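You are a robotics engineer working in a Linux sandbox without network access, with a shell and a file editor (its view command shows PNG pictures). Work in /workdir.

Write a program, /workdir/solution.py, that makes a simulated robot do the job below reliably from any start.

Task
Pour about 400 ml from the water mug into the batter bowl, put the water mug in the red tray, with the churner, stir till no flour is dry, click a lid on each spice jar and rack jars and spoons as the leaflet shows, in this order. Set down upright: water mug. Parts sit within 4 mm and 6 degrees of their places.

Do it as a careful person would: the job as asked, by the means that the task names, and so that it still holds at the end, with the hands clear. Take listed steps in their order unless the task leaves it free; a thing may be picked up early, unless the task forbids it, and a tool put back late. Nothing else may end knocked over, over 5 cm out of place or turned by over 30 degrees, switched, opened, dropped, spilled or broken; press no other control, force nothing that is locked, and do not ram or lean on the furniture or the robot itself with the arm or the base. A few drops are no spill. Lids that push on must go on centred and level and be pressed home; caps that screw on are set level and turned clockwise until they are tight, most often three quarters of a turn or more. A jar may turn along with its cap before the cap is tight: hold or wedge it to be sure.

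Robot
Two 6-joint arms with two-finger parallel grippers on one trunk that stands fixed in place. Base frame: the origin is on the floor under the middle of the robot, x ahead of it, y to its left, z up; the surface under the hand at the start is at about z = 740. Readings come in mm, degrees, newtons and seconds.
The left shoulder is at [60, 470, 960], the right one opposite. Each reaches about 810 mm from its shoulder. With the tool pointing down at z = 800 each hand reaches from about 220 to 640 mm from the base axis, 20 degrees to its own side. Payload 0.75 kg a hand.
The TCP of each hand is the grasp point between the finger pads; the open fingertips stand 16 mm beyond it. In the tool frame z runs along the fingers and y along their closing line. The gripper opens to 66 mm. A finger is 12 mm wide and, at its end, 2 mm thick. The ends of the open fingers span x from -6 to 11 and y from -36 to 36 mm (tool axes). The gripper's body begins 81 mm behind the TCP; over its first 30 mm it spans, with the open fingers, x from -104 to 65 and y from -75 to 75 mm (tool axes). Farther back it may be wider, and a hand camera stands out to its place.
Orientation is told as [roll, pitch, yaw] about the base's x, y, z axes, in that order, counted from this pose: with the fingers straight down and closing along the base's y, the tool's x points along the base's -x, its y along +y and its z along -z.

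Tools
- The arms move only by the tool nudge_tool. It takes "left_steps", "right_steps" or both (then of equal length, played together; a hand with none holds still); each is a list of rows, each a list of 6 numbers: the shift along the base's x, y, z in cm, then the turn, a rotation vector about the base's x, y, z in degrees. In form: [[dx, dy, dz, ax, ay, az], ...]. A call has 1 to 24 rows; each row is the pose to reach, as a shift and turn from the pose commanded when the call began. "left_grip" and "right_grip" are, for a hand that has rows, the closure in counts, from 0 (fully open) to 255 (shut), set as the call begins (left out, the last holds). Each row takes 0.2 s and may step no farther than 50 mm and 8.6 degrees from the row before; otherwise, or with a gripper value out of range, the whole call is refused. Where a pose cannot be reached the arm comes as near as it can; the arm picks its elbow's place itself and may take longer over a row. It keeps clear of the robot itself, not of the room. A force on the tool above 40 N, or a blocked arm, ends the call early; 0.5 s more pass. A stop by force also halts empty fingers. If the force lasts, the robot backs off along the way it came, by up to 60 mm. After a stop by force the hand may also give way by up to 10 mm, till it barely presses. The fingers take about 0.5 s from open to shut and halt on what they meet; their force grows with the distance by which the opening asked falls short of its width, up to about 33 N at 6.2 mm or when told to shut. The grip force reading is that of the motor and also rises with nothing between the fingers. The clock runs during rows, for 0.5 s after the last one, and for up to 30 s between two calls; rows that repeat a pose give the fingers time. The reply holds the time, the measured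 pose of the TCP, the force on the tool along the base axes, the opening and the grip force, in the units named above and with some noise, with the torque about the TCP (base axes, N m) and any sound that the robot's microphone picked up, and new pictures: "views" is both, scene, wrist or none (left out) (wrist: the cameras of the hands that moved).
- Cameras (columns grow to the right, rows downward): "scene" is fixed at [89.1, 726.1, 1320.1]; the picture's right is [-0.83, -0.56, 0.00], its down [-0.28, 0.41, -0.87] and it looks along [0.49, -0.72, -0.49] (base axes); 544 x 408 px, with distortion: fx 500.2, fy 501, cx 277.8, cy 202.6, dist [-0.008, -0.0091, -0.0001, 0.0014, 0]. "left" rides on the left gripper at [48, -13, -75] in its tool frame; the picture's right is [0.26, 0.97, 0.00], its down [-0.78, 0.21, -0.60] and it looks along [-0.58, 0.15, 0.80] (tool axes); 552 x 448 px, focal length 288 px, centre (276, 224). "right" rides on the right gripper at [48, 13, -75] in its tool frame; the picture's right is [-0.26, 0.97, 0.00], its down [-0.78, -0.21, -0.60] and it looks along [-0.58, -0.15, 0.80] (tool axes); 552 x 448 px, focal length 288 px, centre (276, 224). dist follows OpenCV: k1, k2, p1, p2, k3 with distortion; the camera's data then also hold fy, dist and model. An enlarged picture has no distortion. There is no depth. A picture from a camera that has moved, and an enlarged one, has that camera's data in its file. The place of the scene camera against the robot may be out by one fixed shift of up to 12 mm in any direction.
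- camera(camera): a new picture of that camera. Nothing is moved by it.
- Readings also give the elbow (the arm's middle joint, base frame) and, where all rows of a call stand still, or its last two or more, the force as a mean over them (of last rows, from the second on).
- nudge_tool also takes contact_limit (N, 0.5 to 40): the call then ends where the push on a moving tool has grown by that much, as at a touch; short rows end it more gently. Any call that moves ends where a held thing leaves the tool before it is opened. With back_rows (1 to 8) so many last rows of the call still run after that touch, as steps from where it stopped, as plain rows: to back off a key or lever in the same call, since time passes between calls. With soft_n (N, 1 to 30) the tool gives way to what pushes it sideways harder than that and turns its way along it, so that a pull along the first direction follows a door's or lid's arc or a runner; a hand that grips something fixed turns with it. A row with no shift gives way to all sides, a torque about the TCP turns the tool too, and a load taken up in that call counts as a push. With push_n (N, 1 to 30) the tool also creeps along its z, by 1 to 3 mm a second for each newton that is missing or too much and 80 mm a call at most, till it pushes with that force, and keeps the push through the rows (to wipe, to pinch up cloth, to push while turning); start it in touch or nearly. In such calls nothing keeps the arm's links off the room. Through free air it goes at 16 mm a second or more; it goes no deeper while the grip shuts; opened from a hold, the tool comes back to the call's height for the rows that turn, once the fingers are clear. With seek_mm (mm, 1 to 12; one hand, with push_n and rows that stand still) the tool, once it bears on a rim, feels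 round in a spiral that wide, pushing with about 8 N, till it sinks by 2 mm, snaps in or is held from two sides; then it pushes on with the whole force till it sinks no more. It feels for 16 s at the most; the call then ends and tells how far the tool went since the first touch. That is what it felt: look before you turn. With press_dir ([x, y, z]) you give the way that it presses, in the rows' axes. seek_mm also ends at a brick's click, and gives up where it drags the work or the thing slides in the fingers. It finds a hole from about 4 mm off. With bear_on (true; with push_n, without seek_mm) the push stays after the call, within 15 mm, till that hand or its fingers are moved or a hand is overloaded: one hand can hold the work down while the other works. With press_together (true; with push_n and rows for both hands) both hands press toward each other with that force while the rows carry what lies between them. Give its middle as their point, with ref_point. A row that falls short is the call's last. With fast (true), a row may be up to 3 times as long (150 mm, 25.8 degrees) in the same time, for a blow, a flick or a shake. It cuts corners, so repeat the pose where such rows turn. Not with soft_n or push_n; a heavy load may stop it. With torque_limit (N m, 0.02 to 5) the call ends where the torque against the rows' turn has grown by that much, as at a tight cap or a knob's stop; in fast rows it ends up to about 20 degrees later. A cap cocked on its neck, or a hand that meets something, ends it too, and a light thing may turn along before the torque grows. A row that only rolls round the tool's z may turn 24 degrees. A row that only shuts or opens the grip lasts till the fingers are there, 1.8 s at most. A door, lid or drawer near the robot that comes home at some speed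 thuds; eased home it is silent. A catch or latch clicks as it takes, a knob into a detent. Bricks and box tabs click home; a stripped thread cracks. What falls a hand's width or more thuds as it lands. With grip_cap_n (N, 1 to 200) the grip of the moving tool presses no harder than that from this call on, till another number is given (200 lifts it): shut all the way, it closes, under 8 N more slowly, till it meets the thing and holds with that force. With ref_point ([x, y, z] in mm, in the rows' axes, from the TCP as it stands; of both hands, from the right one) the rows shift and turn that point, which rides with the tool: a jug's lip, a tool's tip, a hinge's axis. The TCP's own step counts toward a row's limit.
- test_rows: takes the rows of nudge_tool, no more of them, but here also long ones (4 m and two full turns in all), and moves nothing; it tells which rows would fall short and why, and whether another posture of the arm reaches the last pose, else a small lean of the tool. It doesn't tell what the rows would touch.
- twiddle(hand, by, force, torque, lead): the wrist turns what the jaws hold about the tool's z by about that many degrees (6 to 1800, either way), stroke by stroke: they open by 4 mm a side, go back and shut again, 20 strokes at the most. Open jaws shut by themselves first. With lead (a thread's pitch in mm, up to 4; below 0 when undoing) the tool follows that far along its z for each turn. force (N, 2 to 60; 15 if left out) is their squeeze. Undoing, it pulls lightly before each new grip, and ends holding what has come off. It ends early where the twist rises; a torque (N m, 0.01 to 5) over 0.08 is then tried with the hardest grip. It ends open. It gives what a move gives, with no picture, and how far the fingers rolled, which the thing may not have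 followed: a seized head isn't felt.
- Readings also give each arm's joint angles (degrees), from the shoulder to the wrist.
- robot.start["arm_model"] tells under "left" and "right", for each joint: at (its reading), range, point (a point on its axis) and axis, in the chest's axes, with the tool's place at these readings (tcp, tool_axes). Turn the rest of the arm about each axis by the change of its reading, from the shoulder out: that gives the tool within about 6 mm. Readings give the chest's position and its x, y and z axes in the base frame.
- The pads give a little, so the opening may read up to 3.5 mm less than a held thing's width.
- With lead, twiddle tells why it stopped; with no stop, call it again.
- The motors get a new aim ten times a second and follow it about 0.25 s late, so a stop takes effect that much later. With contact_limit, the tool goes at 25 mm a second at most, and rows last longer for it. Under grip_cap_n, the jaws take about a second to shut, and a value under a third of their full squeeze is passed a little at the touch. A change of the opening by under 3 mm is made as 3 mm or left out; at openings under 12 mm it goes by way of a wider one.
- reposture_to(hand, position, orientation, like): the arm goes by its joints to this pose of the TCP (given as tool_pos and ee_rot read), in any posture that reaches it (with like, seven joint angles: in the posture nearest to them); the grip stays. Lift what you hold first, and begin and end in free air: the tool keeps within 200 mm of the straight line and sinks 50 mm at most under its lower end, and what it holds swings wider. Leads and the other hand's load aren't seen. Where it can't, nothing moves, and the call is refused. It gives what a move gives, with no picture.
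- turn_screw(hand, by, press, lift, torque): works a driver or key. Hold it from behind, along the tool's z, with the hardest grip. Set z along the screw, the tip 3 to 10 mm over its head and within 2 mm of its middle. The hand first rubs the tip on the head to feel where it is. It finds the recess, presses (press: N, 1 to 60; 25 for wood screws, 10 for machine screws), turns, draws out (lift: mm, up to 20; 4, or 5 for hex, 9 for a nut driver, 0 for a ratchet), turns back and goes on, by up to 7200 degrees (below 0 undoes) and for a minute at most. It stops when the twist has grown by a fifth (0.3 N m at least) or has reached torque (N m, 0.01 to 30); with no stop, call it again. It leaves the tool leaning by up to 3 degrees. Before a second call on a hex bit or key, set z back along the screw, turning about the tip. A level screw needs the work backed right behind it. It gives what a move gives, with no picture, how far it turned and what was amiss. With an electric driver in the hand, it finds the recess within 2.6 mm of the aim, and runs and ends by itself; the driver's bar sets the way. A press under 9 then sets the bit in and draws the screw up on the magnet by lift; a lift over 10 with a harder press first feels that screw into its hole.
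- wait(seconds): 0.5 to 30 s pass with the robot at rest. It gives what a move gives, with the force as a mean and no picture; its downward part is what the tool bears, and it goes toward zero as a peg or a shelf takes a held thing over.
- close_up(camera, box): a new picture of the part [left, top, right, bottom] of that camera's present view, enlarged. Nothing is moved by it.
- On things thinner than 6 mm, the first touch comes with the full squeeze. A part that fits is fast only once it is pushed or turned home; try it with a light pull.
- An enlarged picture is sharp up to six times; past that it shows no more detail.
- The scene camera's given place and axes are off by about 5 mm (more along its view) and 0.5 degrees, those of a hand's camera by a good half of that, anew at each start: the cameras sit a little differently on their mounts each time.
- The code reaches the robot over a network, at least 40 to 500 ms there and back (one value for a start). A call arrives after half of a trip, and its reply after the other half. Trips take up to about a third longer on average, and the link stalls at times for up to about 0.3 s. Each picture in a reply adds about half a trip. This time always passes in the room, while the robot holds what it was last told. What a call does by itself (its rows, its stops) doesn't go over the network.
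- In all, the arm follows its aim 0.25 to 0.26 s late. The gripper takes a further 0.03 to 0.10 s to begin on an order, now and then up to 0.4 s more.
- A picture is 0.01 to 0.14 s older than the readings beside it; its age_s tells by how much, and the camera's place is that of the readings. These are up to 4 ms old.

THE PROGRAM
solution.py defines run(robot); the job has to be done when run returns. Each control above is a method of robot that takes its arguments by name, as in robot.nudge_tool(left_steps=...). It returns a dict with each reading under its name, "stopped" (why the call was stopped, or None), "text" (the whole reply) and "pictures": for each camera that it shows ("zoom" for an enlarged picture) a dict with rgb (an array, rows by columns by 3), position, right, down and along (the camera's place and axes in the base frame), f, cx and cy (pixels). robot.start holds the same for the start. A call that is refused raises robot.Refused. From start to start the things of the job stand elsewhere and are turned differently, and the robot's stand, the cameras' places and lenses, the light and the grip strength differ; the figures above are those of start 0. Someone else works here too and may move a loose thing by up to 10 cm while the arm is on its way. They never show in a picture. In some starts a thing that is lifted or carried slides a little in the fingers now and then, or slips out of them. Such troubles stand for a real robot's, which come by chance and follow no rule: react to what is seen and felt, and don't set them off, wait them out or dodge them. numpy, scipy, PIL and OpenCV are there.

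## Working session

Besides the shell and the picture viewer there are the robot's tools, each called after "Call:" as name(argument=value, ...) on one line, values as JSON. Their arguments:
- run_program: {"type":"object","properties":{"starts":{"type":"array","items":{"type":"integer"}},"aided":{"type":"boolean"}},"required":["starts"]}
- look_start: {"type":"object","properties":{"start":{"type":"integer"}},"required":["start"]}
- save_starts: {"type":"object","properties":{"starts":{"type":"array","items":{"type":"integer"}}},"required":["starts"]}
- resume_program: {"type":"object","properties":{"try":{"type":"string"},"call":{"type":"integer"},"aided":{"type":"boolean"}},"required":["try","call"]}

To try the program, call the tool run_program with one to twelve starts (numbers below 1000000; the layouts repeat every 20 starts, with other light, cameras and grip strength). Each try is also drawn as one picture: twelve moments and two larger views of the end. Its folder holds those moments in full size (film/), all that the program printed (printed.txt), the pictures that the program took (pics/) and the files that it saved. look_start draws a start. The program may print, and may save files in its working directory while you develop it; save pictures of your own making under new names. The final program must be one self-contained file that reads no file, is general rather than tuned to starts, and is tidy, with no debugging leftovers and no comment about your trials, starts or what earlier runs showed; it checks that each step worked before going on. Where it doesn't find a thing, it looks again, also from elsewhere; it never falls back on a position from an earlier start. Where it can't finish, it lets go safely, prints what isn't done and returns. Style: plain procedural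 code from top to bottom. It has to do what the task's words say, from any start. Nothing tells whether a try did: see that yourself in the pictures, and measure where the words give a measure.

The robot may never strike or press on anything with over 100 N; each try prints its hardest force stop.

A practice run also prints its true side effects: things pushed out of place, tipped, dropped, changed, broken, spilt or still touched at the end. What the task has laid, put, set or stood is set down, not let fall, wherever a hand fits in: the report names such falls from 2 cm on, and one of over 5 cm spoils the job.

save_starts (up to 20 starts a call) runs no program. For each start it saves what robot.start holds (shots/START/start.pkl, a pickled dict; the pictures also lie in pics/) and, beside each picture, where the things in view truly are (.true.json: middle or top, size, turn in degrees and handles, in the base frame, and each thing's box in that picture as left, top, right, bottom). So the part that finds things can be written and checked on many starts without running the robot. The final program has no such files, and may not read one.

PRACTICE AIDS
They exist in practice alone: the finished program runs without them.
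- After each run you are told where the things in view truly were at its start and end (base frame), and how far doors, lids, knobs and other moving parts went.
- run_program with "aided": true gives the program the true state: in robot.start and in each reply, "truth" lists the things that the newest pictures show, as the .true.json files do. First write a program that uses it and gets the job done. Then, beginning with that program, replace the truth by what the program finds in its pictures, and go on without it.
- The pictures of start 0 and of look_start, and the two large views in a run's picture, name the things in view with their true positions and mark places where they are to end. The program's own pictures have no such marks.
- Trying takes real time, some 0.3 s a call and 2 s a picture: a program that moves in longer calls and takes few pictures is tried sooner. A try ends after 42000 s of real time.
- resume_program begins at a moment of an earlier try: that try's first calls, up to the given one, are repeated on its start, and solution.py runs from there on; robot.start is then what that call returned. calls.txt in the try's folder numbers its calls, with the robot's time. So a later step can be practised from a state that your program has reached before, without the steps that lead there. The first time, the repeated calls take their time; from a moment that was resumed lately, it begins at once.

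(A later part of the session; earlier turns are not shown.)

```bash
cd /workdir && cat parts/c_view.py
```

```text
# ---------------------------------------------------------------- pictures

# Colours as log(R/G), log(B/G) and log(G), each less the table's, then the spread in brightness.
COLOURS = {
    'turmeric': (0.47, -1.13, -0.1, 0.5), 'chilli': (1.1, -0.13, -0.93, 0.5), 'mustard': (0.35, 0.05, -1.1, 0.45),
    'salt': (0.17, 0.15, 0.28, 0.2), 'cumin': (0.37, -0.23, -0.48, 0.35), 'coriander': (0.07, -0.45, -0.27, 0.4),
    'steel': (0.19, 0.11, -0.1, 0.7), 'china': (0.19, 0.16, 0.0, 0.5), 'teak': (0.59, -0.45, -0.75, 0.7),
    'mug': (0.19, 0.10, -0.8, 0.5), 'flour': (0.22, -0.04, 0.22, 0.3), 'wood': (0.54, -0.31, -0.45, 0.6),
    'red': (1.28, -0.17, -1.1, 0.5), 'table': (0.0, 0.0, -0.1, 0.9),
}
GLINT = (0.19, 0.12, 0.3)
SPICES = ('turmeric', 'chilli', 'mustard', 'salt', 'cumin', 'coriander')
SEARCH_AREA = np.array([[180.0, -740.0], [850.0, 620.0]])
FINGER = np.array([[x, y, z] for z, half, inner, outer in ((16, 6, 0, 2), (-25, 13, 0, 18), (-62, 24, 1, 32))
                   for x in (-half, half) for y in (inner, outer)], float)


def camera_pose(view, errors=None):
    """Place and axes of a hand camera, its mounting error included."""
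    arm = state.arms[view.hand]
    errors = arm.errors if errors is None else errors
    point, axes = tool_pose(view.hand, view.q, errors)
    return point + axes @ (arm.mount[0] + errors[11:14]), axes @ arm.mount[1] @ turn(errors[14:17])


def project(view, points):
    seen = (points - view.place) @ view.axes
    return seen[..., :2] / np.maximum(seen[..., 2:], 1) * view.f + view.centre


def back_project(view, pixels, height):
    rays = np.c_[(pixels - view.centre) / view.f, np.ones(len(pixels))] @ view.axes.T
    return view.place + rays * ((TABLE + height - view.place[2]) / np.minimum(rays[:, 2], -0.05))[:, None]


def sample(image, pixels):
    grid = np.clip(pixels - 0.5, -10, 5000).astype(np.float32).reshape(len(pixels), -1, 2)
    values = cv2.remap(image, grid, None, cv2.INTER_LINEAR, borderMode=cv2.BORDER_CONSTANT)
    return values.reshape(pixels.shape[:-1] + image.shape[2:])


def hide(view, points, margin):
    """Leave the outline of these points out of a view's usable part."""
    hull = cv2.convexHull(np.clip(project(view, points), -5000, 5000).astype(np.int32))
    cv2.fillConvexPoly(view.free, hull, 0)
    cv2.polylines(view.free, [hull], True, 0, 2 * margin)


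def finger_points(gap, side):
    return (FINGER + [0, gap / 2, 0]) * [1, side, 1]


def make_view(hand, picture):
    arm = state.arms[hand]
    axes = camera_axes(picture) @ arm.mount[1].T
    view = Record(hand=hand, q=nominal_joints(hand, picture['position'] - axes @ arm.mount[0], axes, arm.q),
                  f=picture['f'], centre=np.array([picture['cx'], picture['cy']]), sightings=[])
    view.place, view.axes = camera_pose(view)
    view.rgb = cv2.GaussianBlur(picture['rgb'].astype(np.float32), (0, 0), 0.6)
    view.free = np.pad(np.ones(np.array(view.rgb.shape[:2]) - 6, np.float32), 3)
    point, axes = tool_pose(hand, view.q)
    for side in (-1, 1):
        hide(view, point + finger_points(arm.gap, side) @ axes.T, 10)
    logs = np.log(view.rgb + 4)
    view.colour = np.dstack([logs[..., 0] - logs[..., 1], logs[..., 2] - logs[..., 1], logs[..., 1]])
    spots = project(view, table_grid(8))
    seen = sample(view.colour, spots)[sample(view.free, spots) > 0.99]
    green = seen[(seen[:, 0] < -0.07) & (seen[:, 1] < -0.04) & (seen[:, 1] > -0.45) & (seen[:, 2] > 3.9)]
    if len(green) > 40:
        state.table_colour[hand] = np.median(green, axis=0)
    view.colour -= state.table_colour[hand]
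    view.colour[view.rgb.min(2) > 225] = GLINT
    return view


def table_grid(step):
    return np.stack(np.meshgrid(*[np.arange(a, b, step) for a, b in SEARCH_AREA.T], [TABLE], indexing='ij'), -1)[:, :, 0]


def likeness(colours, name):
    """How well colours match a named one, from 0 to 1."""
    a, b, brightness, spread = COLOURS[name]
    tolerance = 0.06 + 0.25 * np.hypot(a, b)
    return np.exp(-((colours[..., 0] - a) ** 2 + (colours[..., 1] - b) ** 2) / tolerance ** 2
                  - ((colours[..., 2] - brightness) / spread) ** 2 / 2).astype(np.float32)


# ------------------------------------------------------------- calibration

# Joint offsets, base shift, base tilt, camera shift and camera turn.
ERROR_SPREAD = np.array([0.7, 0.7, 0.7, 2, 2, 3, 6, 6, 6, 0.3, 0.3, 2, 2, 2, 0.3, 0.3, 0.3])


def camera_slopes(view):
    """How the camera shifts and turns (radians) with each of its arm's errors."""
    def change(errors):
        place, axes = camera_pose(view, errors)
        spin = axes @ view.axes.T
        return np.r_[place, spin[2, 1], spin[0, 2], spin[1, 0]]
    return slopes(change, state.arms[view.hand].errors, 0.01)[1]


def round_blobs(view):
    """The free-standing jar-sized patches of a view: middle pixel, height and colour number."""
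    mask = ((view.colour[..., 0] > 0.1) | (view.colour[..., 1] < -0.3)) * view.free
    mask = cv2.morphologyEx(mask.astype(np.uint8), cv2.MORPH_OPEN, np.ones((3, 3)))
    blobs = []
    for contour in cv2.findContours(mask, cv2.RETR_EXTERNAL, cv2.CHAIN_APPROX_NONE)[0]:
        pixels = contour[:, 0] + 0.5
        if cv2.contourArea(contour) < max(120, 0.85 * cv2.contourArea(cv2.convexHull(contour))) \
                or sample(view.free, pixels + 2 * unit(pixels - pixels.mean(0))).min() < 0.5:
            continue
        colour = np.median(sample(view.colour, 0.6 * pixels + 0.4 * pixels.mean(0)), axis=0)
        name = max(SPICES + ('steel',), key=lambda name: likeness(colour, name))
        pale = name in ('salt', 'steel')
        height = 14.5 if pale else 25.0
        middle, sides, _ = cv2.minAreaRect(back_project(view, pixels, height)[:, :2].astype(np.float32))
        if np.all((middle > SEARCH_AREA[0]) & (middle < SEARCH_AREA[1])) and 38 < min(sides) < 60 \
                and max(sides) < (min(sides) + 6 if pale else 105) and unit(view.place - at(middle, height))[2] > 0.55:
            blobs.append(np.r_[project(view, at(middle, height)), height, 6 if pale else SPICES.index(name)])
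    return np.array(blobs).reshape(-1, 4)


def calibrate_roughly(views):
    """Fit both arms' errors so that the blobs of all views fall on each other."""
    found = [(view, blobs) for view, blobs in ((view, round_blobs(view)) for view in views) if len(blobs)]
    if len(found) < 6:
        raise Trouble('too little was seen to calibrate the cameras')
    colour = np.concatenate([blobs[:, 3] for _, blobs in found])
    first, second = np.where(np.triu(colour[:, None] == colour, 1))
    prior = np.tile(ERROR_SPREAD, 2) ** -2
    for width in (45, 35, 28, 22, 17, 13, 10, 8, 6, 5, 4, 4):
        places, shifts = [], []
        for view, blobs in found:
            points = back_project(view, blobs[:, :2], blobs[:, 2])
            rays, twist = (points - view.place)[:, :, None], camera_slopes(view)
            moves = twist[:3] + np.cross(twist[3:], rays, axisa=0, axisb=1, axisc=1)
            shift = np.zeros((len(points), 2, 34))
            shift[:, :, error_slice(view.hand)] = (moves - rays * moves[:, 2:] / rays[:, 2:])[:, :2]
            places.append(points[:, :2])
            shifts.append(shift)
        places, shifts = np.concatenate(places), np.concatenate(shifts)
        gaps = places[first] - places[second]
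        misfit = (length(gaps) / width) ** 2
        weight = np.where(colour[first] < 6, 1 / (1 + misfit) ** 2, np.exp(-misfit)) / (2 * width + 10)
        rows = (shifts[first] - shifts[second]).reshape(-1, 34)
        weighted = rows.T * np.repeat(weight, 2)
        pull = weighted @ gaps.ravel() + prior * all_errors()
        adjust_errors(-np.linalg.solve(weighted @ rows + np.diag(prior), pull), views)


def error_slice(hand):
    return slice(0, 17) if hand == 'left' else slice(17, 34)


def all_errors():
    return np.r_[state.arms['left'].errors, state.arms['right'].errors]


def adjust_errors(step, views):
    for hand, arm in state.arms.items():
        arm.errors = arm.errors + step[error_slice(hand)]
    for view in views:
        view.place, view.axes = camera_pose(view)
```

```bash
cd /workdir && cat parts/d_things.py
```

```text
# ------------------------------------------------------------------ things
# A thing's frame has its origin under its middle. Its x runs along a handle or
# a shaft; the rack's x runs toward the spoon slots and its y toward the back.

LID_RADIUS, LID_HEIGHT = 23.95, 14.5
JAR_RADIUS, JAR_HEIGHT = 21.0, 58.0
SPICE_RADIUS, SPICE_HEIGHT = 19.0, 42.7
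CAPPED_HEIGHT = 61.0
MUG_RIM, MUG_HEIGHT, MUG_HANDLE = 42.0, 129.0, 76.5
BOWL_RIM, BOWL_HEIGHT = 92.0, 81.0
RACK_TOP = 28.0
SHAFT_HEIGHT = 15.5
HOLES = {name: np.array([-119.0 + 64 * (n % 3), 40.0 - 68 * (n // 3)]) for n, name in enumerate(SPICES)}
LABEL = np.array([26.4, 6.1, 0])
SLOTS = (np.array([75.0, 0.0]), np.array([129.0, 0.0]))
SPOON_RIM = np.array([[-59, 0, 13.5], [-56, 11, 14.3], [-46.5, 19, 14.3], [-35, 22.5, 14.3], [-24, 23, 14.2], [-12, 20, 15.5],
                      [-2, 14, 18], [10, 10.7, 22.5], [25, 8.8, 26.7], [40, 7.7, 30], [54, 6.7, 33.3], [60, 0, 34]])

# Patches that make up the look of each kind from above: weight, colour (None: the thing's own),
# height, a core box (x from, x to, half width) and the range of distances from that box.
PATCHES = {
    'rack': [(1, 'teak', 25, -155, 155, 68, 0, 1), (-1, 'teak', 25, -159, 159, 72, 6, 18)],
    'tray': [(1, 'red', 3, -30, 30, 30, 0, 20), (-1, 'red', 3, -30, 30, 30, 28, 38)],
    'bowl': [(0.6, 'flour', 14, 0, 0, 0, 0, 42), (-0.3, 'flour', 14, 0, 0, 0, 60, 75),
             (-0.8, 'table', 80, 0, 0, 0, 87, 92), (0.8, 'table', 80, 0, 0, 0, 95, 100)],
    'mug': [(1, 'mug', 128, 0, 0, 0, 0, 37), (-1, 'mug', 128, 0, 0, 0, 46, 54),
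            (-0.3, 'table', 117, 50, 74, 0, 0, 4), (0.3, 'table', 117, 60, 74, 0, 10, 14)],
    'churner': [(0.8, 'wood', 15, -80, 80, 0, 0, 6), (-0.8, 'wood', 15, -100, 100, 0, 20, 26)]
    + [patch for x in (-99, 99) for patch in ((-0.3, 'table', 15, x, x, 0, 0, 14), (0.3, 'table', 15, x, x, 0, 19, 24))],
    'jar': [(1, None, 34, 0, 0, 0, 0, 17), (-1, None, 34, 0, 0, 0, 33, 41)],
    'spoon': [(0.5, 'china', 12, -30, -25, 0, 0, 19), (0.5, 'china', 26, 12, 50, 0, 0, 5),
              (-0.5, 'china', 12, -34, -25, 0, 27, 33), (-0.5, 'china', 26, 20, 52, 0, 13, 19)],
    'lid': [(1, 'steel', LID_HEIGHT, 0, 0, 0, 0, 21), (-1, 'steel', LID_HEIGHT, 0, 0, 0, 27, 33),
            (-0.2, 'table', LID_HEIGHT, 0, 0, 0, 0, 21), (0.2, 'table', LID_HEIGHT, 0, 0, 0, 27, 33)],
}
SEARCH_TURNS = {'rack': np.arange(-120, -59, 2), 'tray': np.arange(0, 90, 6), 'mug': np.arange(0, 360, 4),
                'churner': np.arange(0, 180, 2), 'spoon': np.arange(0, 360, 5)}
# Room that each kind takes up: core box (x from, x to, y from, y to), margin round it, height.
BULK = {
    'rack': [(-159, 47, -72, 72, 0, RACK_TOP), (47, 159, -72, 72, 0, 20)],
    'tray': [(-42, 42, -42, 42, 12, 8)], 'bowl': [(0, 0, 0, 0, BOWL_RIM, BOWL_HEIGHT)],
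    'mug': [(0, 0, 0, 0, MUG_RIM, MUG_HEIGHT), (0, MUG_HANDLE, 0, 0, 6, 123)],
    'churner': [(-105, 105, 0, 0, 9, 25), (-99, -99, 0, 0, 16, 31), (92, 99, 0, 0, 16, 31)],
    'jar': [(0, 0, 0, 0, LID_RADIUS, CAPPED_HEIGHT)], 'lid': [(0, 0, 0, 0, LID_RADIUS, LID_HEIGHT)],
    'spoon': [(-36, -24, 0, 0, 23, 18), (0, 52, 0, 0, 8, 36)],
}
EDGE_NOISE = {'lid': 0.3, 'rack': 0.4, 'mug': 0.6, 'jar': 0.7, 'spoon': 0.9, 'tray': 1.2, 'churner': 1.2}
# Blur moves all edges of a thing out or in together, so that part of a misfit counts little.
BLUR_SHARE = 0.8
CELL = 2.5


def to_world(thing, points):
    return thing.origin + np.asarray(points, float) @ thing.axes.T


def to_local(thing, points):
    return (points - thing.origin) @ thing.axes


def yaw_of(thing):
    return heading(thing.axes[:, 0])


def things_of(kind):
    return [thing for thing in state.things if thing.kind == kind]


def the(name):
    return next(thing for thing in state.things if thing.name == name)


def box_distance(x, y, x0, x1, y0, y1):
    return np.hypot(x - np.clip(x, x0, x1), y - np.clip(y, y0, y1))


def side_distance(thing, points):
    """Distance of points from a thing as seen from above."""
    local = to_local(thing, points)
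    return np.min([box_distance(local[..., 0], local[..., 1], *part[:4]) - part[4] for part in BULK[thing.kind]], 0)


def plan_view(views, colour, height):
    """How much each table cell looks like a colour at this height, over all views."""
    grid = table_grid(CELL) + height * UP
    total, seen = np.zeros(grid.shape[:2]), np.zeros(grid.shape[:2])
    for view in views:
        pixels, rays = project(view, grid), view.place - grid
        weight = sample(view.free, pixels) * np.clip(2.5 * unit(rays)[..., 2] - 1, 0, 1)
        total += weight * sample(likeness(view.colour, colour), pixels)
        seen += weight
    return total / (seen + 0.1)


def search(thing, views, known, ruled_out):
    """The best match for a thing outside the known ones: score, place and yaw."""
    grid = table_grid(CELL)
    room = np.ones(grid.shape[:2], bool)
    for place in ruled_out:
        room &= length(grid - at(place, 0)) > 30
    for other in known:
        if other.kind == 'rack':
            local = to_local(other, grid)
            room &= (local[..., 1] < 72) | (abs(local[..., 0]) > 165)
        if other is not thing.base:
            room &= side_distance(other, grid) > 8
    lift = thing.origin[2] - TABLE
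    patches = PATCHES[thing.kind]
    maps = {key: plan_view(views, key[0] or thing.name, key[1] + lift) for key in {patch[1:3] for patch in patches}}
    reach = max(max(-patch[3], patch[4]) + patch[5] + patch[7] for patch in patches)
    x, y = np.mgrid[-reach // CELL:1 - -reach // CELL, -reach // CELL:1 - -reach // CELL] * CELL
    best = (-9, None, 0)
    for yaw in SEARCH_TURNS.get(thing.kind, [0]):
        u, v, _ = np.tensordot(rot_z(-yaw), [x, y, 0 * x], 1)
        kernels = dict.fromkeys(maps, 0)
        for weight, colour, height, x0, x1, half, inner, outer in patches:
            gap = box_distance(u, v, x0, x1, -half, half)
            patch = (gap >= inner) & (gap <= outer)
            kernels[colour, height] = kernels[colour, height] + weight * patch / patch.sum()
        score = room * sum(cv2.filter2D(maps[key], -1, kernels[key], borderType=cv2.BORDER_CONSTANT) for key in maps)
        cell = np.unravel_index(score.argmax(), score.shape)
        if score[cell] > best[0]:
            best = (score[cell], grid[cell] + lift * UP, yaw)
    return best


# ---------------------------------------------------------------- outlines
# An outline is a list of pieces: colour inside, points, their tangents and outward directions.

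def arc(colour, radius, height, angles, centre=(0, 0)):
    out = np.array([direction(angle) for angle in angles])
    return colour, np.r_[centre, height] + radius * out, np.cross(UP, out), out


def line(colour, start, end, out, count):
    start, end = np.array(start, float), np.array(end, float)
    points = np.linspace(start, end, count + 2)[1:-1]
    return colour, points, np.tile(unit(end - start), (count, 1)), np.tile(np.array(out, float), (count, 1))


def rod(colour, start, end, radius, eye, count):
    """Both sides of a round bar as seen from the eye."""
    start, end = np.array(start, float), np.array(end, float)
    along = unit(end - start)
    toward = eye - start - along * ((eye - start) @ along)
    sine = min(radius / length(toward), 0.9)
    outs = [sine * unit(toward) + s * np.sqrt(1 - sine ** 2) * np.cross(along, unit(toward)) for s in (1, -1)]
    return [line(colour, start + radius * out, end + radius * out, out, count) for out in outs]


def outline(thing, eye):
    """The edges of a thing that show from the eye, all in the thing's frame."""
    around = np.arange(0, 360, 12)
    if thing.kind == 'lid':
        return [arc('steel', LID_RADIUS, LID_HEIGHT, around)]
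    if thing.kind == 'jar' and thing.lid:
        return [arc('steel', LID_RADIUS, CAPPED_HEIGHT, around)]
    if thing.kind == 'jar':
        if np.hypot(eye[0], eye[1]) < 0.3 * (eye[2] - SPICE_HEIGHT):
            return [arc(thing.name, SPICE_RADIUS, SPICE_HEIGHT, around)]
        return [arc(thing.name, SPICE_RADIUS, SPICE_HEIGHT, heading(eye) + np.linspace(105, 255, 16))] \
            + rod(thing.name, (0, 0, 24), (0, 0, 38), JAR_RADIUS, eye, 4)
    if thing.kind == 'mug':
        return [arc('mug', MUG_RIM, MUG_HEIGHT, around[2:-1])] \
            + rod(None, (48, 0, 117), (66, 0, 117), 5.5, eye, 4) + rod(None, (MUG_HANDLE, 0, 55), (MUG_HANDLE, 0, 103), 5.5, eye, 4)
    if thing.kind == 'tray':
        return [line('red', rot_z(a) @ (55.5, -38, 6), rot_z(a) @ (55.5, 38, 6), direction(a), 7) for a in range(0, 360, 90)]
    if thing.kind == 'churner':
        ends = [arc('wood', 15, SHAFT_HEIGHT, turned + np.linspace(-30, 30, 4), (x, 0)) for x, turned in ((99, 0), (-99, 180))]
        return rod('wood', (-88, 0, SHAFT_HEIGHT), (80, 0, SHAFT_HEIGHT), 8.0, eye, 12) + ends
    if thing.kind == 'spoon':
        corners = np.r_[SPOON_RIM, SPOON_RIM[-2::-1] * [1, -1, 1]]
        return [line('china', a, b, unit(np.cross(UP, b - a)), 2) for a, b in zip(corners, corners[1:])]
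    if thing.kind == 'rack':
        pieces = [line('teak', (-159, 72, RACK_TOP), (47, 72, RACK_TOP), (0, 1, 0), 14)]
        for x, y in HOLES.values():
            a, b, c, d = np.array([x, y - 33, RACK_TOP]) + np.array([[-1, -1, 0], [1, -1, 0], [1, 1, 0], [-1, 1, 0]]) * LABEL
            pieces += [line('china', a, b, (0, -1, 0), 5), line('china', b, c, (1, 0, 0), 3), line('china', c, d, (0, 1, 0), 5)]
        return pieces
    return []


def trace(view, colour, points, tangents, outs, reach):
    """Look for an edge across each point of an outline: its pixel, the normal, and whether it was found."""
    pixels = project(view, points)
    normals = unit(project(view, points + 0.2 * tangents) - pixels)[:, ::-1] * [1, -1]
    normals *= np.sign(((project(view, points + 0.2 * outs) - pixels) * normals).sum(1))[:, None]
    steps = np.arange(-reach - 3, reach + 3.01, 0.5)
    across = pixels[:, None] + steps[:, None] * normals[:, None]
    rgb = sample(view.rgb, across)
    contrast = np.pad(length(rgb[:, 2:] - rgb[:, :-2]), ((0, 0), (1, 1)))
    if colour:
        inside = likeness(sample(view.colour, across), colour)
        drop = inside[:, 2:-10] - inside[:, 10:-2]
    else:
        drop = contrast[:, 6:-6] / 25
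    index = np.arange(len(points))
    peak = (drop * (1 - 0.4 * (steps[6:-6] / reach) ** 2)).argmax(1)
    found = drop[index, peak] > 0.2
    window = peak[:, None] + np.arange(3, 10)
    peak = window[index, contrast[index[:, None], window].argmax(1)]
    before, top, after = (contrast[index, peak + k] for k in (-1, 0, 1))
    offset = steps[peak] + 0.5 * np.clip(0.5 * (before - after) / np.minimum(before - 2 * top + after, -1e-6), -1, 1)
    edges = pixels + offset[:, None] * normals
    return edges, normals, found & (sample(view.free, edges) > 0.99)


def edge_misfit(view, points, edges, normals):
    """Pixels from projected points to their edges, and how that changes as each point moves."""
    seen = (points - view.place) @ view.axes
    slope = np.c_[normals, -(normals * seen[:, :2]).sum(1) / seen[:, 2]] * view.f / seen[:, 2:]
    return ((project(view, points) - edges) * normals).sum(1), slope @ view.axes.T


def sight(view, thing, spread, reaches=(8, 4, 2.5)):
    """Fit a thing's outline to one view. It may shift (mm) and turn along and about its axes by about `spread`."""
    fit = Record(origin=thing.origin, axes=thing.axes, thing=thing)
    change = np.zeros(6)
    prior = np.maximum(np.array(spread, float), 1e-3) ** -2
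    for reach in reaches:
        pieces = outline(thing, to_local(fit, view.place))
        if not pieces:
            return None
        local = np.concatenate([piece[1] for piece in pieces])
        points = to_world(fit, local)
        shown = (sample(view.free, project(view, points)) > 0.99) & ((points - view.place) @ view.axes[:, 2] > 30)
        if shown.sum() < 10:
            return None
        traced = [trace(view, colour, to_world(fit, p), t @ fit.axes.T, o @ fit.axes.T, reach if colour else min(reach, 3))
                  for colour, p, t, o in pieces]
        edges, normals, found = (np.concatenate(part) for part in zip(*traced))
        found &= shown
        for _ in range(3):
            misfit, slope = edge_misfit(view, to_world(fit, local), edges, normals)
            slope = slope @ fit.axes
            rows = np.c_[slope, np.radians(np.cross(local, slope))]
            weighted = rows.T * found / (1 + (3 * misfit / reach) ** 2)
            change = change - np.linalg.solve(weighted @ rows + np.diag(prior), weighted @ misfit + prior * change)
            fit.origin, fit.axes = to_world(thing, change[:3]), thing.axes @ turn(change[3:])
    good = found & (abs(misfit) < 0.6 + 2 * EDGE_NOISE[thing.kind])
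    fit.local, fit.edges, fit.normals = local[good], edges[good], normals[good]
    fit.shown, fit.match = shown.mean(), good.sum() / shown.sum()
    return fit


def convincing(fit):
    return fit is not None and fit.match > 0.6 and fit.shown * fit.match > (0.15 if fit.thing.kind == 'rack' else 0.45)


def loosen(thing, shift, yaw):
    """Forget where a thing is to within this much."""
    index = 34 + 3 * thing.number + np.arange(3)
    state.spread[index, index] += np.array([shift, shift, yaw]) ** 2


def absorb(views):
    """Refine the arms' errors and the things' places by the sightings in these views."""
    prior = np.linalg.inv(state.spread)
    moved = np.zeros(len(prior))
    jitter = np.diag(np.array([0.4] * 3 + [np.radians(0.08)] * 3) ** -2)
    for width in (8, 4, 2, 1.2):
        information, pull = prior.copy(), prior @ moved
        for view in views:
            rows, misfits, weights = [], [], []
            for fit in view.sightings:
                points = to_world(fit.thing, fit.local)
                misfit, slope = edge_misfit(view, points, fit.edges, fit.normals)
                row = np.zeros((len(points), 6 + len(prior)))
                row[:, :6] = -np.c_[slope, np.cross(points - view.place, slope)]
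                row[:, 40 + 3 * fit.thing.number:][:, :3] = \
                    np.c_[slope[:, :2], np.radians(np.cross(points - fit.thing.origin, slope)[:, 2])]
                noise = EDGE_NOISE[fit.thing.kind]
                misfit -= BLUR_SHARE * misfit.mean()
                rows.append(row - BLUR_SHARE * row.mean(0))
                misfits.append(misfit)
                weights.append(0.3 / noise ** 2 / (1 + (misfit / (width * 2 * noise)) ** 2))
            if not rows:
                continue
            rows = np.concatenate(rows)
            rows[:, 6:][:, error_slice(view.hand)] = rows[:, :6] @ camera_slopes(view)
            weighted = rows.T * np.concatenate(weights)
            square, push = weighted @ rows, weighted @ np.concatenate(misfits)
            share = square[6:, :6] @ np.linalg.inv(square[:6, :6] + jitter)
            information += square[6:, 6:] - share @ square[:6, 6:]
            pull += push[6:] - share @ push[:6]
        step = -np.linalg.solve(information, pull)
        moved += step
        adjust_errors(step, views)
        for thing, (x, y, yaw) in zip(state.things, step[34:].reshape(-1, 3)):
            thing.origin, thing.axes = thing.origin + [x, y, 0], rot_z(yaw) @ thing.axes
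    state.spread = np.linalg.inv(information)


def list_things():
    names = [(kind, kind) for kind in ('rack', 'tray', 'bowl', 'mug', 'churner')] + [('jar', name) for name in SPICES] \
        + [('spoon', 'spoon %d' % n) for n in (1, 2)] + [('lid', 'lid %d' % n) for n in range(1, 7)]
    state.things = [Record(number=number, kind=kind, name=name, origin=at((0, 0), 0), axes=np.eye(3),
                           known=False, lid=None, base=None) for number, (kind, name) in enumerate(names)]


def sightings_of(thing, views, shift):
    fits = [sight(view, thing, (shift, shift, shift / 2, 0, 0, shift / 2)) for view in views
            if unit(view.place - thing.origin)[2] > 0.5]
    return [fit for fit in fits if convincing(fit)]


def head_first(churner, views):
    """The churner's axes with x toward its head, the end that is fluted."""
    roughness = {}
    for end in (1, -1):
        patch = to_world(churner, [[(end * x, y, 26) for y in np.linspace(-9, 9, 19)] for x in (96, 100, 104)])
        looks = [sample(view.colour, project(view, patch))[..., 2].mean(0) for view in views
                 if sample(view.free, project(view, patch)).min() > 0.99 and unit(view.place - patch[1, 9])[2] > 0.7]
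        roughness[end] = np.mean([abs(np.diff(look[::2], 2)).mean() for look in looks] or [np.nan])
    return churner.axes @ rot_z(180 if roughness[-1] > roughness[1] else 0)


def place_things(views):
    """Search the views for all things whose place is unknown."""
    for thing in state.things:
        ruled_out = []
        while not thing.known and len(ruled_out) < 3:
            score, place, yaw = search(thing, views, [other for other in state.things if other.known], ruled_out)
            thing.score = score
            if score < 0.22:
                break
            trial = Record(**{**vars(thing), 'origin': place, 'axes': rot_z(yaw)})
            if thing.kind == 'bowl' or sightings_of(trial, views, 8):
                thing.origin, thing.known = trial.origin, True
                thing.axes = head_first(trial, views) if thing.kind == 'churner' else trial.axes
            ruled_out.append(place)


def calibrate(views):
    """Find all things in the survey and fit the arms' errors and the places to it."""
    calibrate_roughly(views)
    for _ in range(2):
        list_things()
        place_things(views)
        for shift in (8, 2):
            state.spread = np.diag(np.r_[np.tile(ERROR_SPREAD, 2), np.full(3 * len(state.things), 20)] ** 2)
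            for view in views:
                view.sightings = [fit for thing in state.things if thing.known for fit in sightings_of(thing, [view], shift)]
            absorb(views)
```

```bash
cd /workdir && cat parts/e_plan.py parts/f_hands.py parts/dbg.py exp/e8.py exp/e9.py
```

```text
# ---------------------------------------------------------------- planning

# Boxes round the rail, the bracket, the camera and the wrist: x from, x to, half width, z from, z to.
HAND_BOXES = ((-36, 36, 75, -111, -81), (-104, -36, 32, -125, -81), (38, 65, 26, -88, -62), (-40, 40, 42, -215, -111))
HAND_POINTS = np.array([(x, y, z) for x0, x1, half, z0, z1 in HAND_BOXES
                        for x in np.linspace(x0, x1, 4) for y in np.linspace(-half, half, 2 + half // 12)
                        for z in np.linspace(z0, z1, 2 + (z1 - z0) // 40)])
FINGER_POINTS = np.array([FINGER[k:k + 4] + t * (FINGER[k + 4:k + 8] - FINGER[k:k + 4])
                          for k in (0, 4) for t in np.linspace(0, 1, 6)]).reshape(-1, 3)
STAND_FRONT = 190.0


def bulk_points(thing):
    """Points on the foot and the top of a thing, in its frame."""
    return np.array([np.r_[x, y, z] + margin * direction(angle) for x0, x1, y0, y1, margin, top in BULK[thing.kind]
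                     for x in np.linspace(x0, x1, 1 + int((x1 - x0) / 30 + 0.9)) for y in {y0, y1}
                     for z in (0, top) for angle in range(0, 360, 45)])


def moving_points(hand, q, gap=None):
    """Points on the hand, the forearm and the load."""
    arm = state.arms[hand]
    point, axes = tool_pose(hand, q)
    opening = [0, (arm.gap if gap is None else gap) / 2, 0]
    local = [HAND_POINTS] + [(FINGER_POINTS + opening) * [1, side, 1] for side in (-1, 1)]
    if arm.load:
        local.append(to_world(arm.grasp, arm.load_points))
    elbow, wrist, _ = links(hand, q)
    return np.r_[point + np.concatenate(local) @ axes.T, np.linspace(elbow, wrist, 8) - 45 * UP]


def clearance(points, ignore=()):
    """The least distance of these points from the things on the table and the leaflet."""
    least = 999.0
    for thing in state.things:
        if not thing.known or any(thing is other for other in ignore):
            continue
        x, y, z = to_local(thing, points).T
        for x0, x1, y0, y1, margin, top in BULK[thing.kind]:
            across, above = box_distance(x, y, x0, x1, y0, y1) - margin, z - top
            least = min(least, np.where((across > 0) & (above > 0), np.hypot(across, above), np.maximum(across, above)).min())
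    if the('rack').known:
        x, y, z = to_local(state.leaflet, points).T
        least = min(least, np.max([(85 + 0.42 * z - y) * 0.92, abs(x + 15) - 245, z - 275], axis=0).min())
    return least


def path_clearance(hand, path, ignore=()):
    """The least distance from anything, the table and the robot's stand included."""
    points = np.concatenate([moving_points(hand, q) for q in path])
    stand = np.maximum(points[:, 0] - STAND_FRONT + 30, points[:, 2] - TABLE - 130).min()
    return min(clearance(points[points[:, 2] < TABLE + 330], ignore) if points[:, 2].min() < TABLE + 330 else 999,
               points[:, 2].min() - TABLE, stand)


def raised(hand, q, height):
    """The same hand pose lifted to a height, and drawn in as far as that takes."""
    point, axes = tool_pose(hand, q)
    point = at(point, max(height, point[2] - TABLE))
    for back in range(0, 200, 15):
        lifted = joints_for(hand, point - back * direction(azimuth_to(hand, point)), axes, q)
        if within_limits(lifted):
            return lifted
    return q


def travel(hand, goal, speed=1.0):
    """Go to a joint pose by the lowest way that keeps clear."""
    arm = state.arms[hand]
    other = 'left' if hand == 'right' else 'right'
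    if SIDE[other] * tool_pose(other)[0][1] > -380:
        park(other)
    need = min(22, path_clearance(hand, [arm.q]) - 2, path_clearance(hand, [goal]) - 2)
    for height in (0, 110, 150, 200, 260, 330):
        corners = [arm.q, raised(hand, arm.q, height), raised(hand, goal, height), goal]
        if path_clearance(hand, np.concatenate([np.linspace(a, b, 14) for a, b in zip(corners, corners[1:])])) > need:
            break
    for corner in corners[1:]:
        if abs(corner - arm.q).max() > 0.7:
            swing(hand, corner, speed)


def park(hand):
    home = joints_for(hand, SHOULDER[hand] + [280, -SIDE[hand] * 30, 90], tool_axes(0))
    other = 'left' if hand == 'right' else 'right'
    swing(hand, raised(hand, state.arms[hand].q, 260))
    swing(hand, home)


def stances(hand, place, tilt):
    """Tool axes with a level closing line for working at a place, each with how awkward it is."""
    azimuth = azimuth_to(hand, place)
    if tilt == 0:
        return [(tool_axes(azimuth, 0, roll), abs(roll) / 45) for roll in range(-150, 151, 15)]
    return [(tool_axes(azimuth + swerve, tilt), abs(swerve) / 15) for swerve in range(-60, 61, 10)]


def way_clearance(hand, poses, gap, ignore):
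    """Clearance of the hand along straight lines through poses; None if the arm cannot follow them."""
    path = [joints_for(hand, a + t * (b - a), axes) for (a, axes), (b, _) in zip(poses, poses[1:]) for t in (0, 0.2, 0.5, 1)]
    if not all(within_limits(q) and abs(q[3]) < 80 and (abs(q[4]) > 8 or abs(q[3]) < 3) for q in path):
        return None
    points = np.concatenate([moving_points(hand, q, gap) for q in path])
    return clearance(points, ignore)


# ----------------------------------------------------------------- looking

SURVEY = {  # reach, azimuth, height, tilt, roll
    'right': [(350, 25, 310, 20, 90), (330, 35, 230, -25, 60), (380, 20, 270, -25, 30), (410, 40, 230, -15, 15),
              (400, 35, 340, 5, 0), (330, 5, 320, -25, 0), (440, -5, 260, -5, -15), (270, 45, 250, 30, -45),
              (390, 45, 340, 10, -105), (480, 25, 250, 35, -135)],
    'left': [(510, -55, 360, 10, -150), (450, -50, 240, 10, -135), (370, -35, 260, 30, -135), (490, -65, 270, 35, -105),
             (420, -50, 300, -15, -30), (460, -15, 330, 25, 0), (270, -15, 300, 10, 30), (430, -35, 250, -25, 60),
             (450, -15, 240, 40, 105), (500, 0, 300, 30, 150)],
}


def take_view(hand):
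    """A picture from a hand at rest, less what its load hides."""
    arm = state.arms[hand]
    reply = command(hand, [arm.aim_q], views='wrist')
    view = make_view(hand, reply['pictures'][hand])
    view.load_free = view.free.copy()
    if arm.load:
        point, axes = tool_pose(hand, view.q)
        hide(view, point + to_world(arm.grasp, arm.load_points) @ axes.T, 8)
    return view


def survey_pose(hand, reach, azimuth, height, tilt, roll):
    return joints_for(hand, at(SHOULDER[hand] + reach * direction(azimuth), height), tool_axes(azimuth, tilt, roll))


def survey():
    state.table_colour, state.things = {}, []
    views = []
    park('left')
    for hand, poses in SURVEY.items():
        for pose in poses:
            swing(hand, survey_pose(hand, *pose))
            views.append(take_view(hand))
        park(hand)
    calibrate(views)
    state.leaflet = Record(origin=the('rack').origin, axes=the('rack').axes)
    return views


def look(hand, target):
    """Measure a thing anew from where the hand is. True if it is about where it was thought to be."""
    view = take_view(hand)
    fit = sight(view, target, (8, 8, 1, 0, 0, 5), (20, 10, 5, 3))
    if not convincing(fit):
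        return False
    jump = apart(fit.origin, target.origin)
    target.origin, target.axes = at(fit.origin, target.origin[2] - TABLE), fit.axes
    loosen(target, max(0.7, jump), 0.3 if jump < 2 else 3)
    view.sightings = [fit]
    for thing in state.things:
        if thing.known and thing is not target:
            view.sightings += [fit for fit in sightings_of(thing, [view], 3) if apart(fit.origin, thing.origin) < 2.5]
    absorb([view])
    return True


def held_pose(hand):
    point, axes = tool_pose(hand)
    grasp = state.arms[hand].grasp
    return point + axes @ grasp.origin, axes @ grasp.axes


def note_grasp(hand, origin, axes):
    """Keep a pose as the load's, in the tool's frame."""
    point, tool = tool_pose(hand)
    state.arms[hand].grasp = Record(origin=(origin - point) @ tool, axes=tool.T @ axes)


def take_up(hand, thing):
    arm = state.arms[hand]
    arm.load, arm.load_points, thing.known = thing, bulk_points(thing), False
    note_grasp(hand, thing.origin, thing.axes)


def sight_load(hand, spread):
    """Fit the load's outline to a new picture."""
    view = take_view(hand)
    view.free = view.load_free
    origin, axes = held_pose(hand)
    return sight(view, Record(**{**vars(state.arms[hand].load), 'origin': origin, 'axes': axes}), spread, (20, 10, 5, 3))


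# ---------------------------------------------------------------- handling

HOVER = 85.0
ROUND_GAP = 60.0


def round_grip(thing, tilt):
    """The point on a lid's axis that the pads take hold of, and how far beyond the TCP it lies."""
    top = LID_HEIGHT if thing.kind == 'lid' else CAPPED_HEIGHT
    depth = 8.0 if thing.kind == 'lid' else 6.0
    below = (16 - depth) * np.cos(np.radians(tilt)) + 6 * np.sin(np.radians(tilt))
    return (max(below + 2.5, 9) if thing.kind == 'lid' else top - 7), depth


def best_stance(hand, thing, origin, tilt, lift, gap, ignore):
    """The best tool pose for a round thing with its foot at `origin`: cost, TCP and axes."""
    height, depth = round_grip(thing, tilt)
    best = (np.inf, None, None)
    for axes, cost in sorted(stances(hand, origin, tilt), key=lambda stance: stance[1]):
        if cost >= best[0]:
            break
        point = origin + height * UP - depth * axes[:, 2]
        way = [(point - HOVER * axes[:, 2], axes), (point, axes), (point + lift * UP, axes)]
        room = way_clearance(hand, way, gap, ignore)
        if room is not None and room > 1.5:
            cost += max(0, 12 - room) ** 2 / 12
            if cost < best[0]:
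                best = (cost, point, axes)
    return best


def pick_round(hand, thing, tilt):
    cost, point, axes = best_stance(hand, thing, thing.origin, tilt, 40, ROUND_GAP, [thing])
    offset = point - thing.origin
    set_gap(hand, ROUND_GAP)
    travel(hand, joints_for(hand, point - HOVER * axes[:, 2], axes))
    for back in (30, 0):
        was = thing.origin
        D('look', thing.name, look(hand, thing), thing.origin - was)
        slide(hand, thing.origin + offset - back * axes[:, 2], axes)
    settle(hand, thing.origin + offset, axes, 1.0, 1.2)
    D('at', tool_pose(hand)[0] - thing.origin - offset, 'F', state.arms[hand].force)
    D('gap', set_gap(hand, 0), state.reply[hand + '_gripper_force'], tool_pose(hand)[0] - thing.origin - offset)
    take_up(hand, thing)
    slide(hand, tool_pose(hand)[0] + 30 * UP, axes)
    fit = sight_load(hand, (4, 4, 0.5, 0, 0, 0))
    D('in hand', fit.match, fit.shown, (fit.origin - held_pose(hand)[0]) @ axes, state.arms[hand].gap)
    note_grasp(hand, fit.origin, fit.axes)


def carry_pose(hand, origin, axes):
    """The tool pose with these axes that brings the load's origin to a place."""
    return origin - axes @ state.arms[hand].grasp.origin, axes


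def let_go(hand, gap):
    arm = state.arms[hand]
    arm.load.origin, arm.load.axes = held_pose(hand)
    arm.load = None
    set_gap(hand, gap)


# ---- development harness
import pickle, time, traceback, os, sys
np.set_printoptions(precision=2, suppress=True, linewidth=200)
LOG = []
DBG = open('dbg.txt', 'w', buffering=1) if os.getcwd().startswith('/workdir/runs') else sys.stdout
def D(*a): print('[%d]' % state.robot.n, *['%.2f' % x if isinstance(x, float) else x for x in a], file=DBG)
class Proxy:
    def __init__(s, r, n=0): s._r = r; s.start = r.start; s.Refused = r.Refused; s.n = n; s.truth = {}
    def __getattr__(s, name):
        f = getattr(s._r, name)
        def g(**k):
            r = f(**k); s.n += 1
            d = dict(r)
            if d.get('pictures'):
                d['pictures'] = {c: dict(p, rgb=cv2.imencode('.png', np.ascontiguousarray(p['rgb']))[1]) for c, p in d['pictures'].items()}
            extra = [l for l in r['text'].split('\n') if not l.startswith(('t:', 'left_', 'right_', 'chest', 'picture', 'truth', 'left joints', 'right joints')) and l.strip()]
            if extra and name != 'camera' and name != 'close_up': D('TEXT', ' / '.join(extra)[:300])
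            LOG.append((name, k, d)); return r
        return g
def dump(): pickle.dump((dict(state.robot.start), LOG), open('log.pkl', 'wb'))
def checkpoint(tag):
    d = {k: v for k, v in vars(state).items() if k not in ('robot', 'reply')}
    pickle.dump((state.robot.n, d), open('ck_%s.pkl' % tag, 'wb')); D('checkpoint', tag)
def restore(robot, path):
    n, d = pickle.load(open('/workdir/runs/' + path + '.pkl', 'rb')); vars(state).update(d); state.robot = Proxy(robot, n); state.reply = robot.start
def snap(name, cam='scene', point=None, size=120):
    if point is None: p = state.robot.camera(camera=cam)['pictures'][cam]
    else:
        p = state.robot.camera(camera=cam)['pictures'][cam]; d = (point - p['position']) @ camera_axes(p); u = d[:2] / d[2] * p['f'] + [p['cx'], p['cy']]
        H, W = p['rgb'].shape[:2]; w = size / d[2] * p['f']; x, y = np.clip(u[0], w, W - w), np.clip(u[1], .75 * w, H - .75 * w)
        p = state.robot.close_up(camera=cam, box=[int(x - w), int(y - .75 * w), int(x + w), int(y + .75 * w)])['pictures']['zoom']
    cv2.imwrite(name + '.png', p['rgb'][..., ::-1])
def truth(word, cam='scene'):
    r = state.robot.camera(camera=cam); return ['%s %s y%s t%s z%s' % (t['name'][:8], [int(x) for x in t.get('centre', [])], t['yaw'], t.get('tilt'), t.get('foot_top_z')) for t in r.get('truth', []) if word in t['name']]
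def guarded(f):
    def run(robot):
        try: f(robot)
        except Exception: D(traceback.format_exc()[-900:])
        dump()
    return run
def cap_test(h, lid, jar, tilt, off):
    arm = state.arms[h]
    pick_round(h, lid, tilt)
    cost, point, axes = best_stance(h, lid, jar.origin + 47 * UP, tilt, 30, 48, [jar])
    p, _ = carry_pose(h, jar.origin + 47 * UP, axes)
    travel(h, joints_for(h, p - 95 * axes[:, 2] - 22 * axes[:, 0], axes))
    was = jar.origin; D('jar look', look(h, jar), jar.origin - was)
    def rel(): o, a = held_pose(h); return np.r_[(o - jar.origin), np.degrees(a[:2, 2])]
    for z in (80, 63):
        slide(h, *carry_pose(h, jar.origin + z * UP + off, axes))
    settle(h, *carry_pose(h, jar.origin + 63 * UP + off, axes), .6, 2, offset=arm.grasp.origin)
    D('hover', rel(), arm.force)
    for z in (59, 56, 53, 50, 47, 44):
        follow(h, [joints_for(h, *carry_pose(h, jar.origin + z * UP + off, axes))]); D(z, rel(), arm.force)
        if rel()[2] > z + 2.5: break
    rest = arm.aim_q
    for f in (8, 16, 24, 30):
        r = bear(h, -f * UP, rest); D('press', f, rel(), arm.force, arm.gap)
        if 'click' in r['text']: break
    bear(h, 0 * UP, rest); D('released', rel(), arm.force)
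    let_go(h, 60); jar.lid = lid
    slide(h, tool_pose(h)[0] - HOVER * axes[:, 2], axes)
    v = take_view(h); f = sight(v, jar, (5, 5, 5, 0, 0, 0), (20, 10, 5, 3)); D('after', f.match, f.origin - jar.origin)
    snap('cap_' + jar.name, h, jar.origin + 50 * UP, 60)
@guarded
def run(robot):
    restore(robot, '010_start1/ck_survey'); h = 'right'
    lids = sorted(things_of('lid'), key=lambda t: apart(t.origin, SHOULDER[h]))
    for lid, name, tilt, off in zip(lids, ('salt', 'mustard', 'turmeric', 'cumin'), (0, 0, 0, 15), ((0, 0, 0), (0, 1.5, 0), (0, 3, 0), (0, 0, 0))):
        cap_test(h, lid, the(name), tilt, np.array(off))
    D(truth('jar')); checkpoint('capped')
def rack_test(h, jar, tilt, off):
    arm = state.arms[h]; rack = the('rack'); jar.origin = at(jar.origin, 0)
    pick_round(h, jar, tilt)
    def hole(z): return to_world(rack, np.r_[HOLES[jar.name], z]) + off
    cost, point, axes = best_stance(h, jar, hole(10), tilt, 30, 56, []); D('stance', cost)
    p, _ = carry_pose(h, hole(50), axes)
    travel(h, joints_for(h, p - 50 * axes[:, 2], axes))
    was = rack.origin; D('rack look', look(h, rack), rack.origin - was)
    def rel(): o, a = held_pose(h); return np.r_[(o - hole(0) + off), np.degrees(a[:2, 2])]
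    for z in (45, 33):
        slide(h, *carry_pose(h, hole(z), axes))
    settle(h, *carry_pose(h, hole(33), axes), .7, 2, offset=arm.grasp.origin)
    D('hover', rel(), arm.force)
    for z in (28, 24, 20, 16, 12, 9, 6, 3, 0):
        follow(h, [joints_for(h, *carry_pose(h, hole(z), axes))]); D(z, rel(), arm.force)
        if rel()[2] > z + 3.5: break
    let_go(h, 56); jar.known = True
    slide(h, tool_pose(h)[0] - HOVER * axes[:, 2], axes)
    v = take_view(h); f = sight(v, jar, (5, 5, 5, 0, 0, 0), (20, 10, 5, 3)); D('after', f.match, f.origin - hole(0) + off)
    snap('rack_' + jar.name, h, jar.origin + 50 * UP, 80); D(truth(jar.name, h), hole(0) - off)
@guarded
def run(robot):
    restore(robot, '011_start1/ck_capped'); h = 'right'; rack = the('rack'); arm = state.arms[h]
    rack_test(h, the('turmeric'), 48, np.zeros(3))
    rack_test(h, the('mustard'), 18, np.array([0, 2., 0]))
    axes = tool_axes(yaw_of(rack) + 90, 25); p = to_world(rack, (-23, -28, 21)) - 9 * axes[:, 2]
    set_gap(h, 36); travel(h, joints_for(h, p - 70 * axes[:, 2], axes)); slide(h, p - 25 * axes[:, 2], axes); slide(h, p, axes); settle(h, p, axes)
    D('gap', set_gap(h, 0), arm.force, truth('rack'))
    spin = rot_z(5); mid = to_world(rack, (159, 72, 0))
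    slide(h, mid + spin @ (p - mid), spin @ axes, .3); D(tool_pose(h)[0] - (mid + spin @ (p - mid)), arm.force, truth('rack'), mid + spin @ (rack.origin - mid))
    set_gap(h, 36); slide(h, tool_pose(h)[0] - 80 * axes[:, 2], spin @ axes); D(truth('rack'))
    checkpoint('racked')
```

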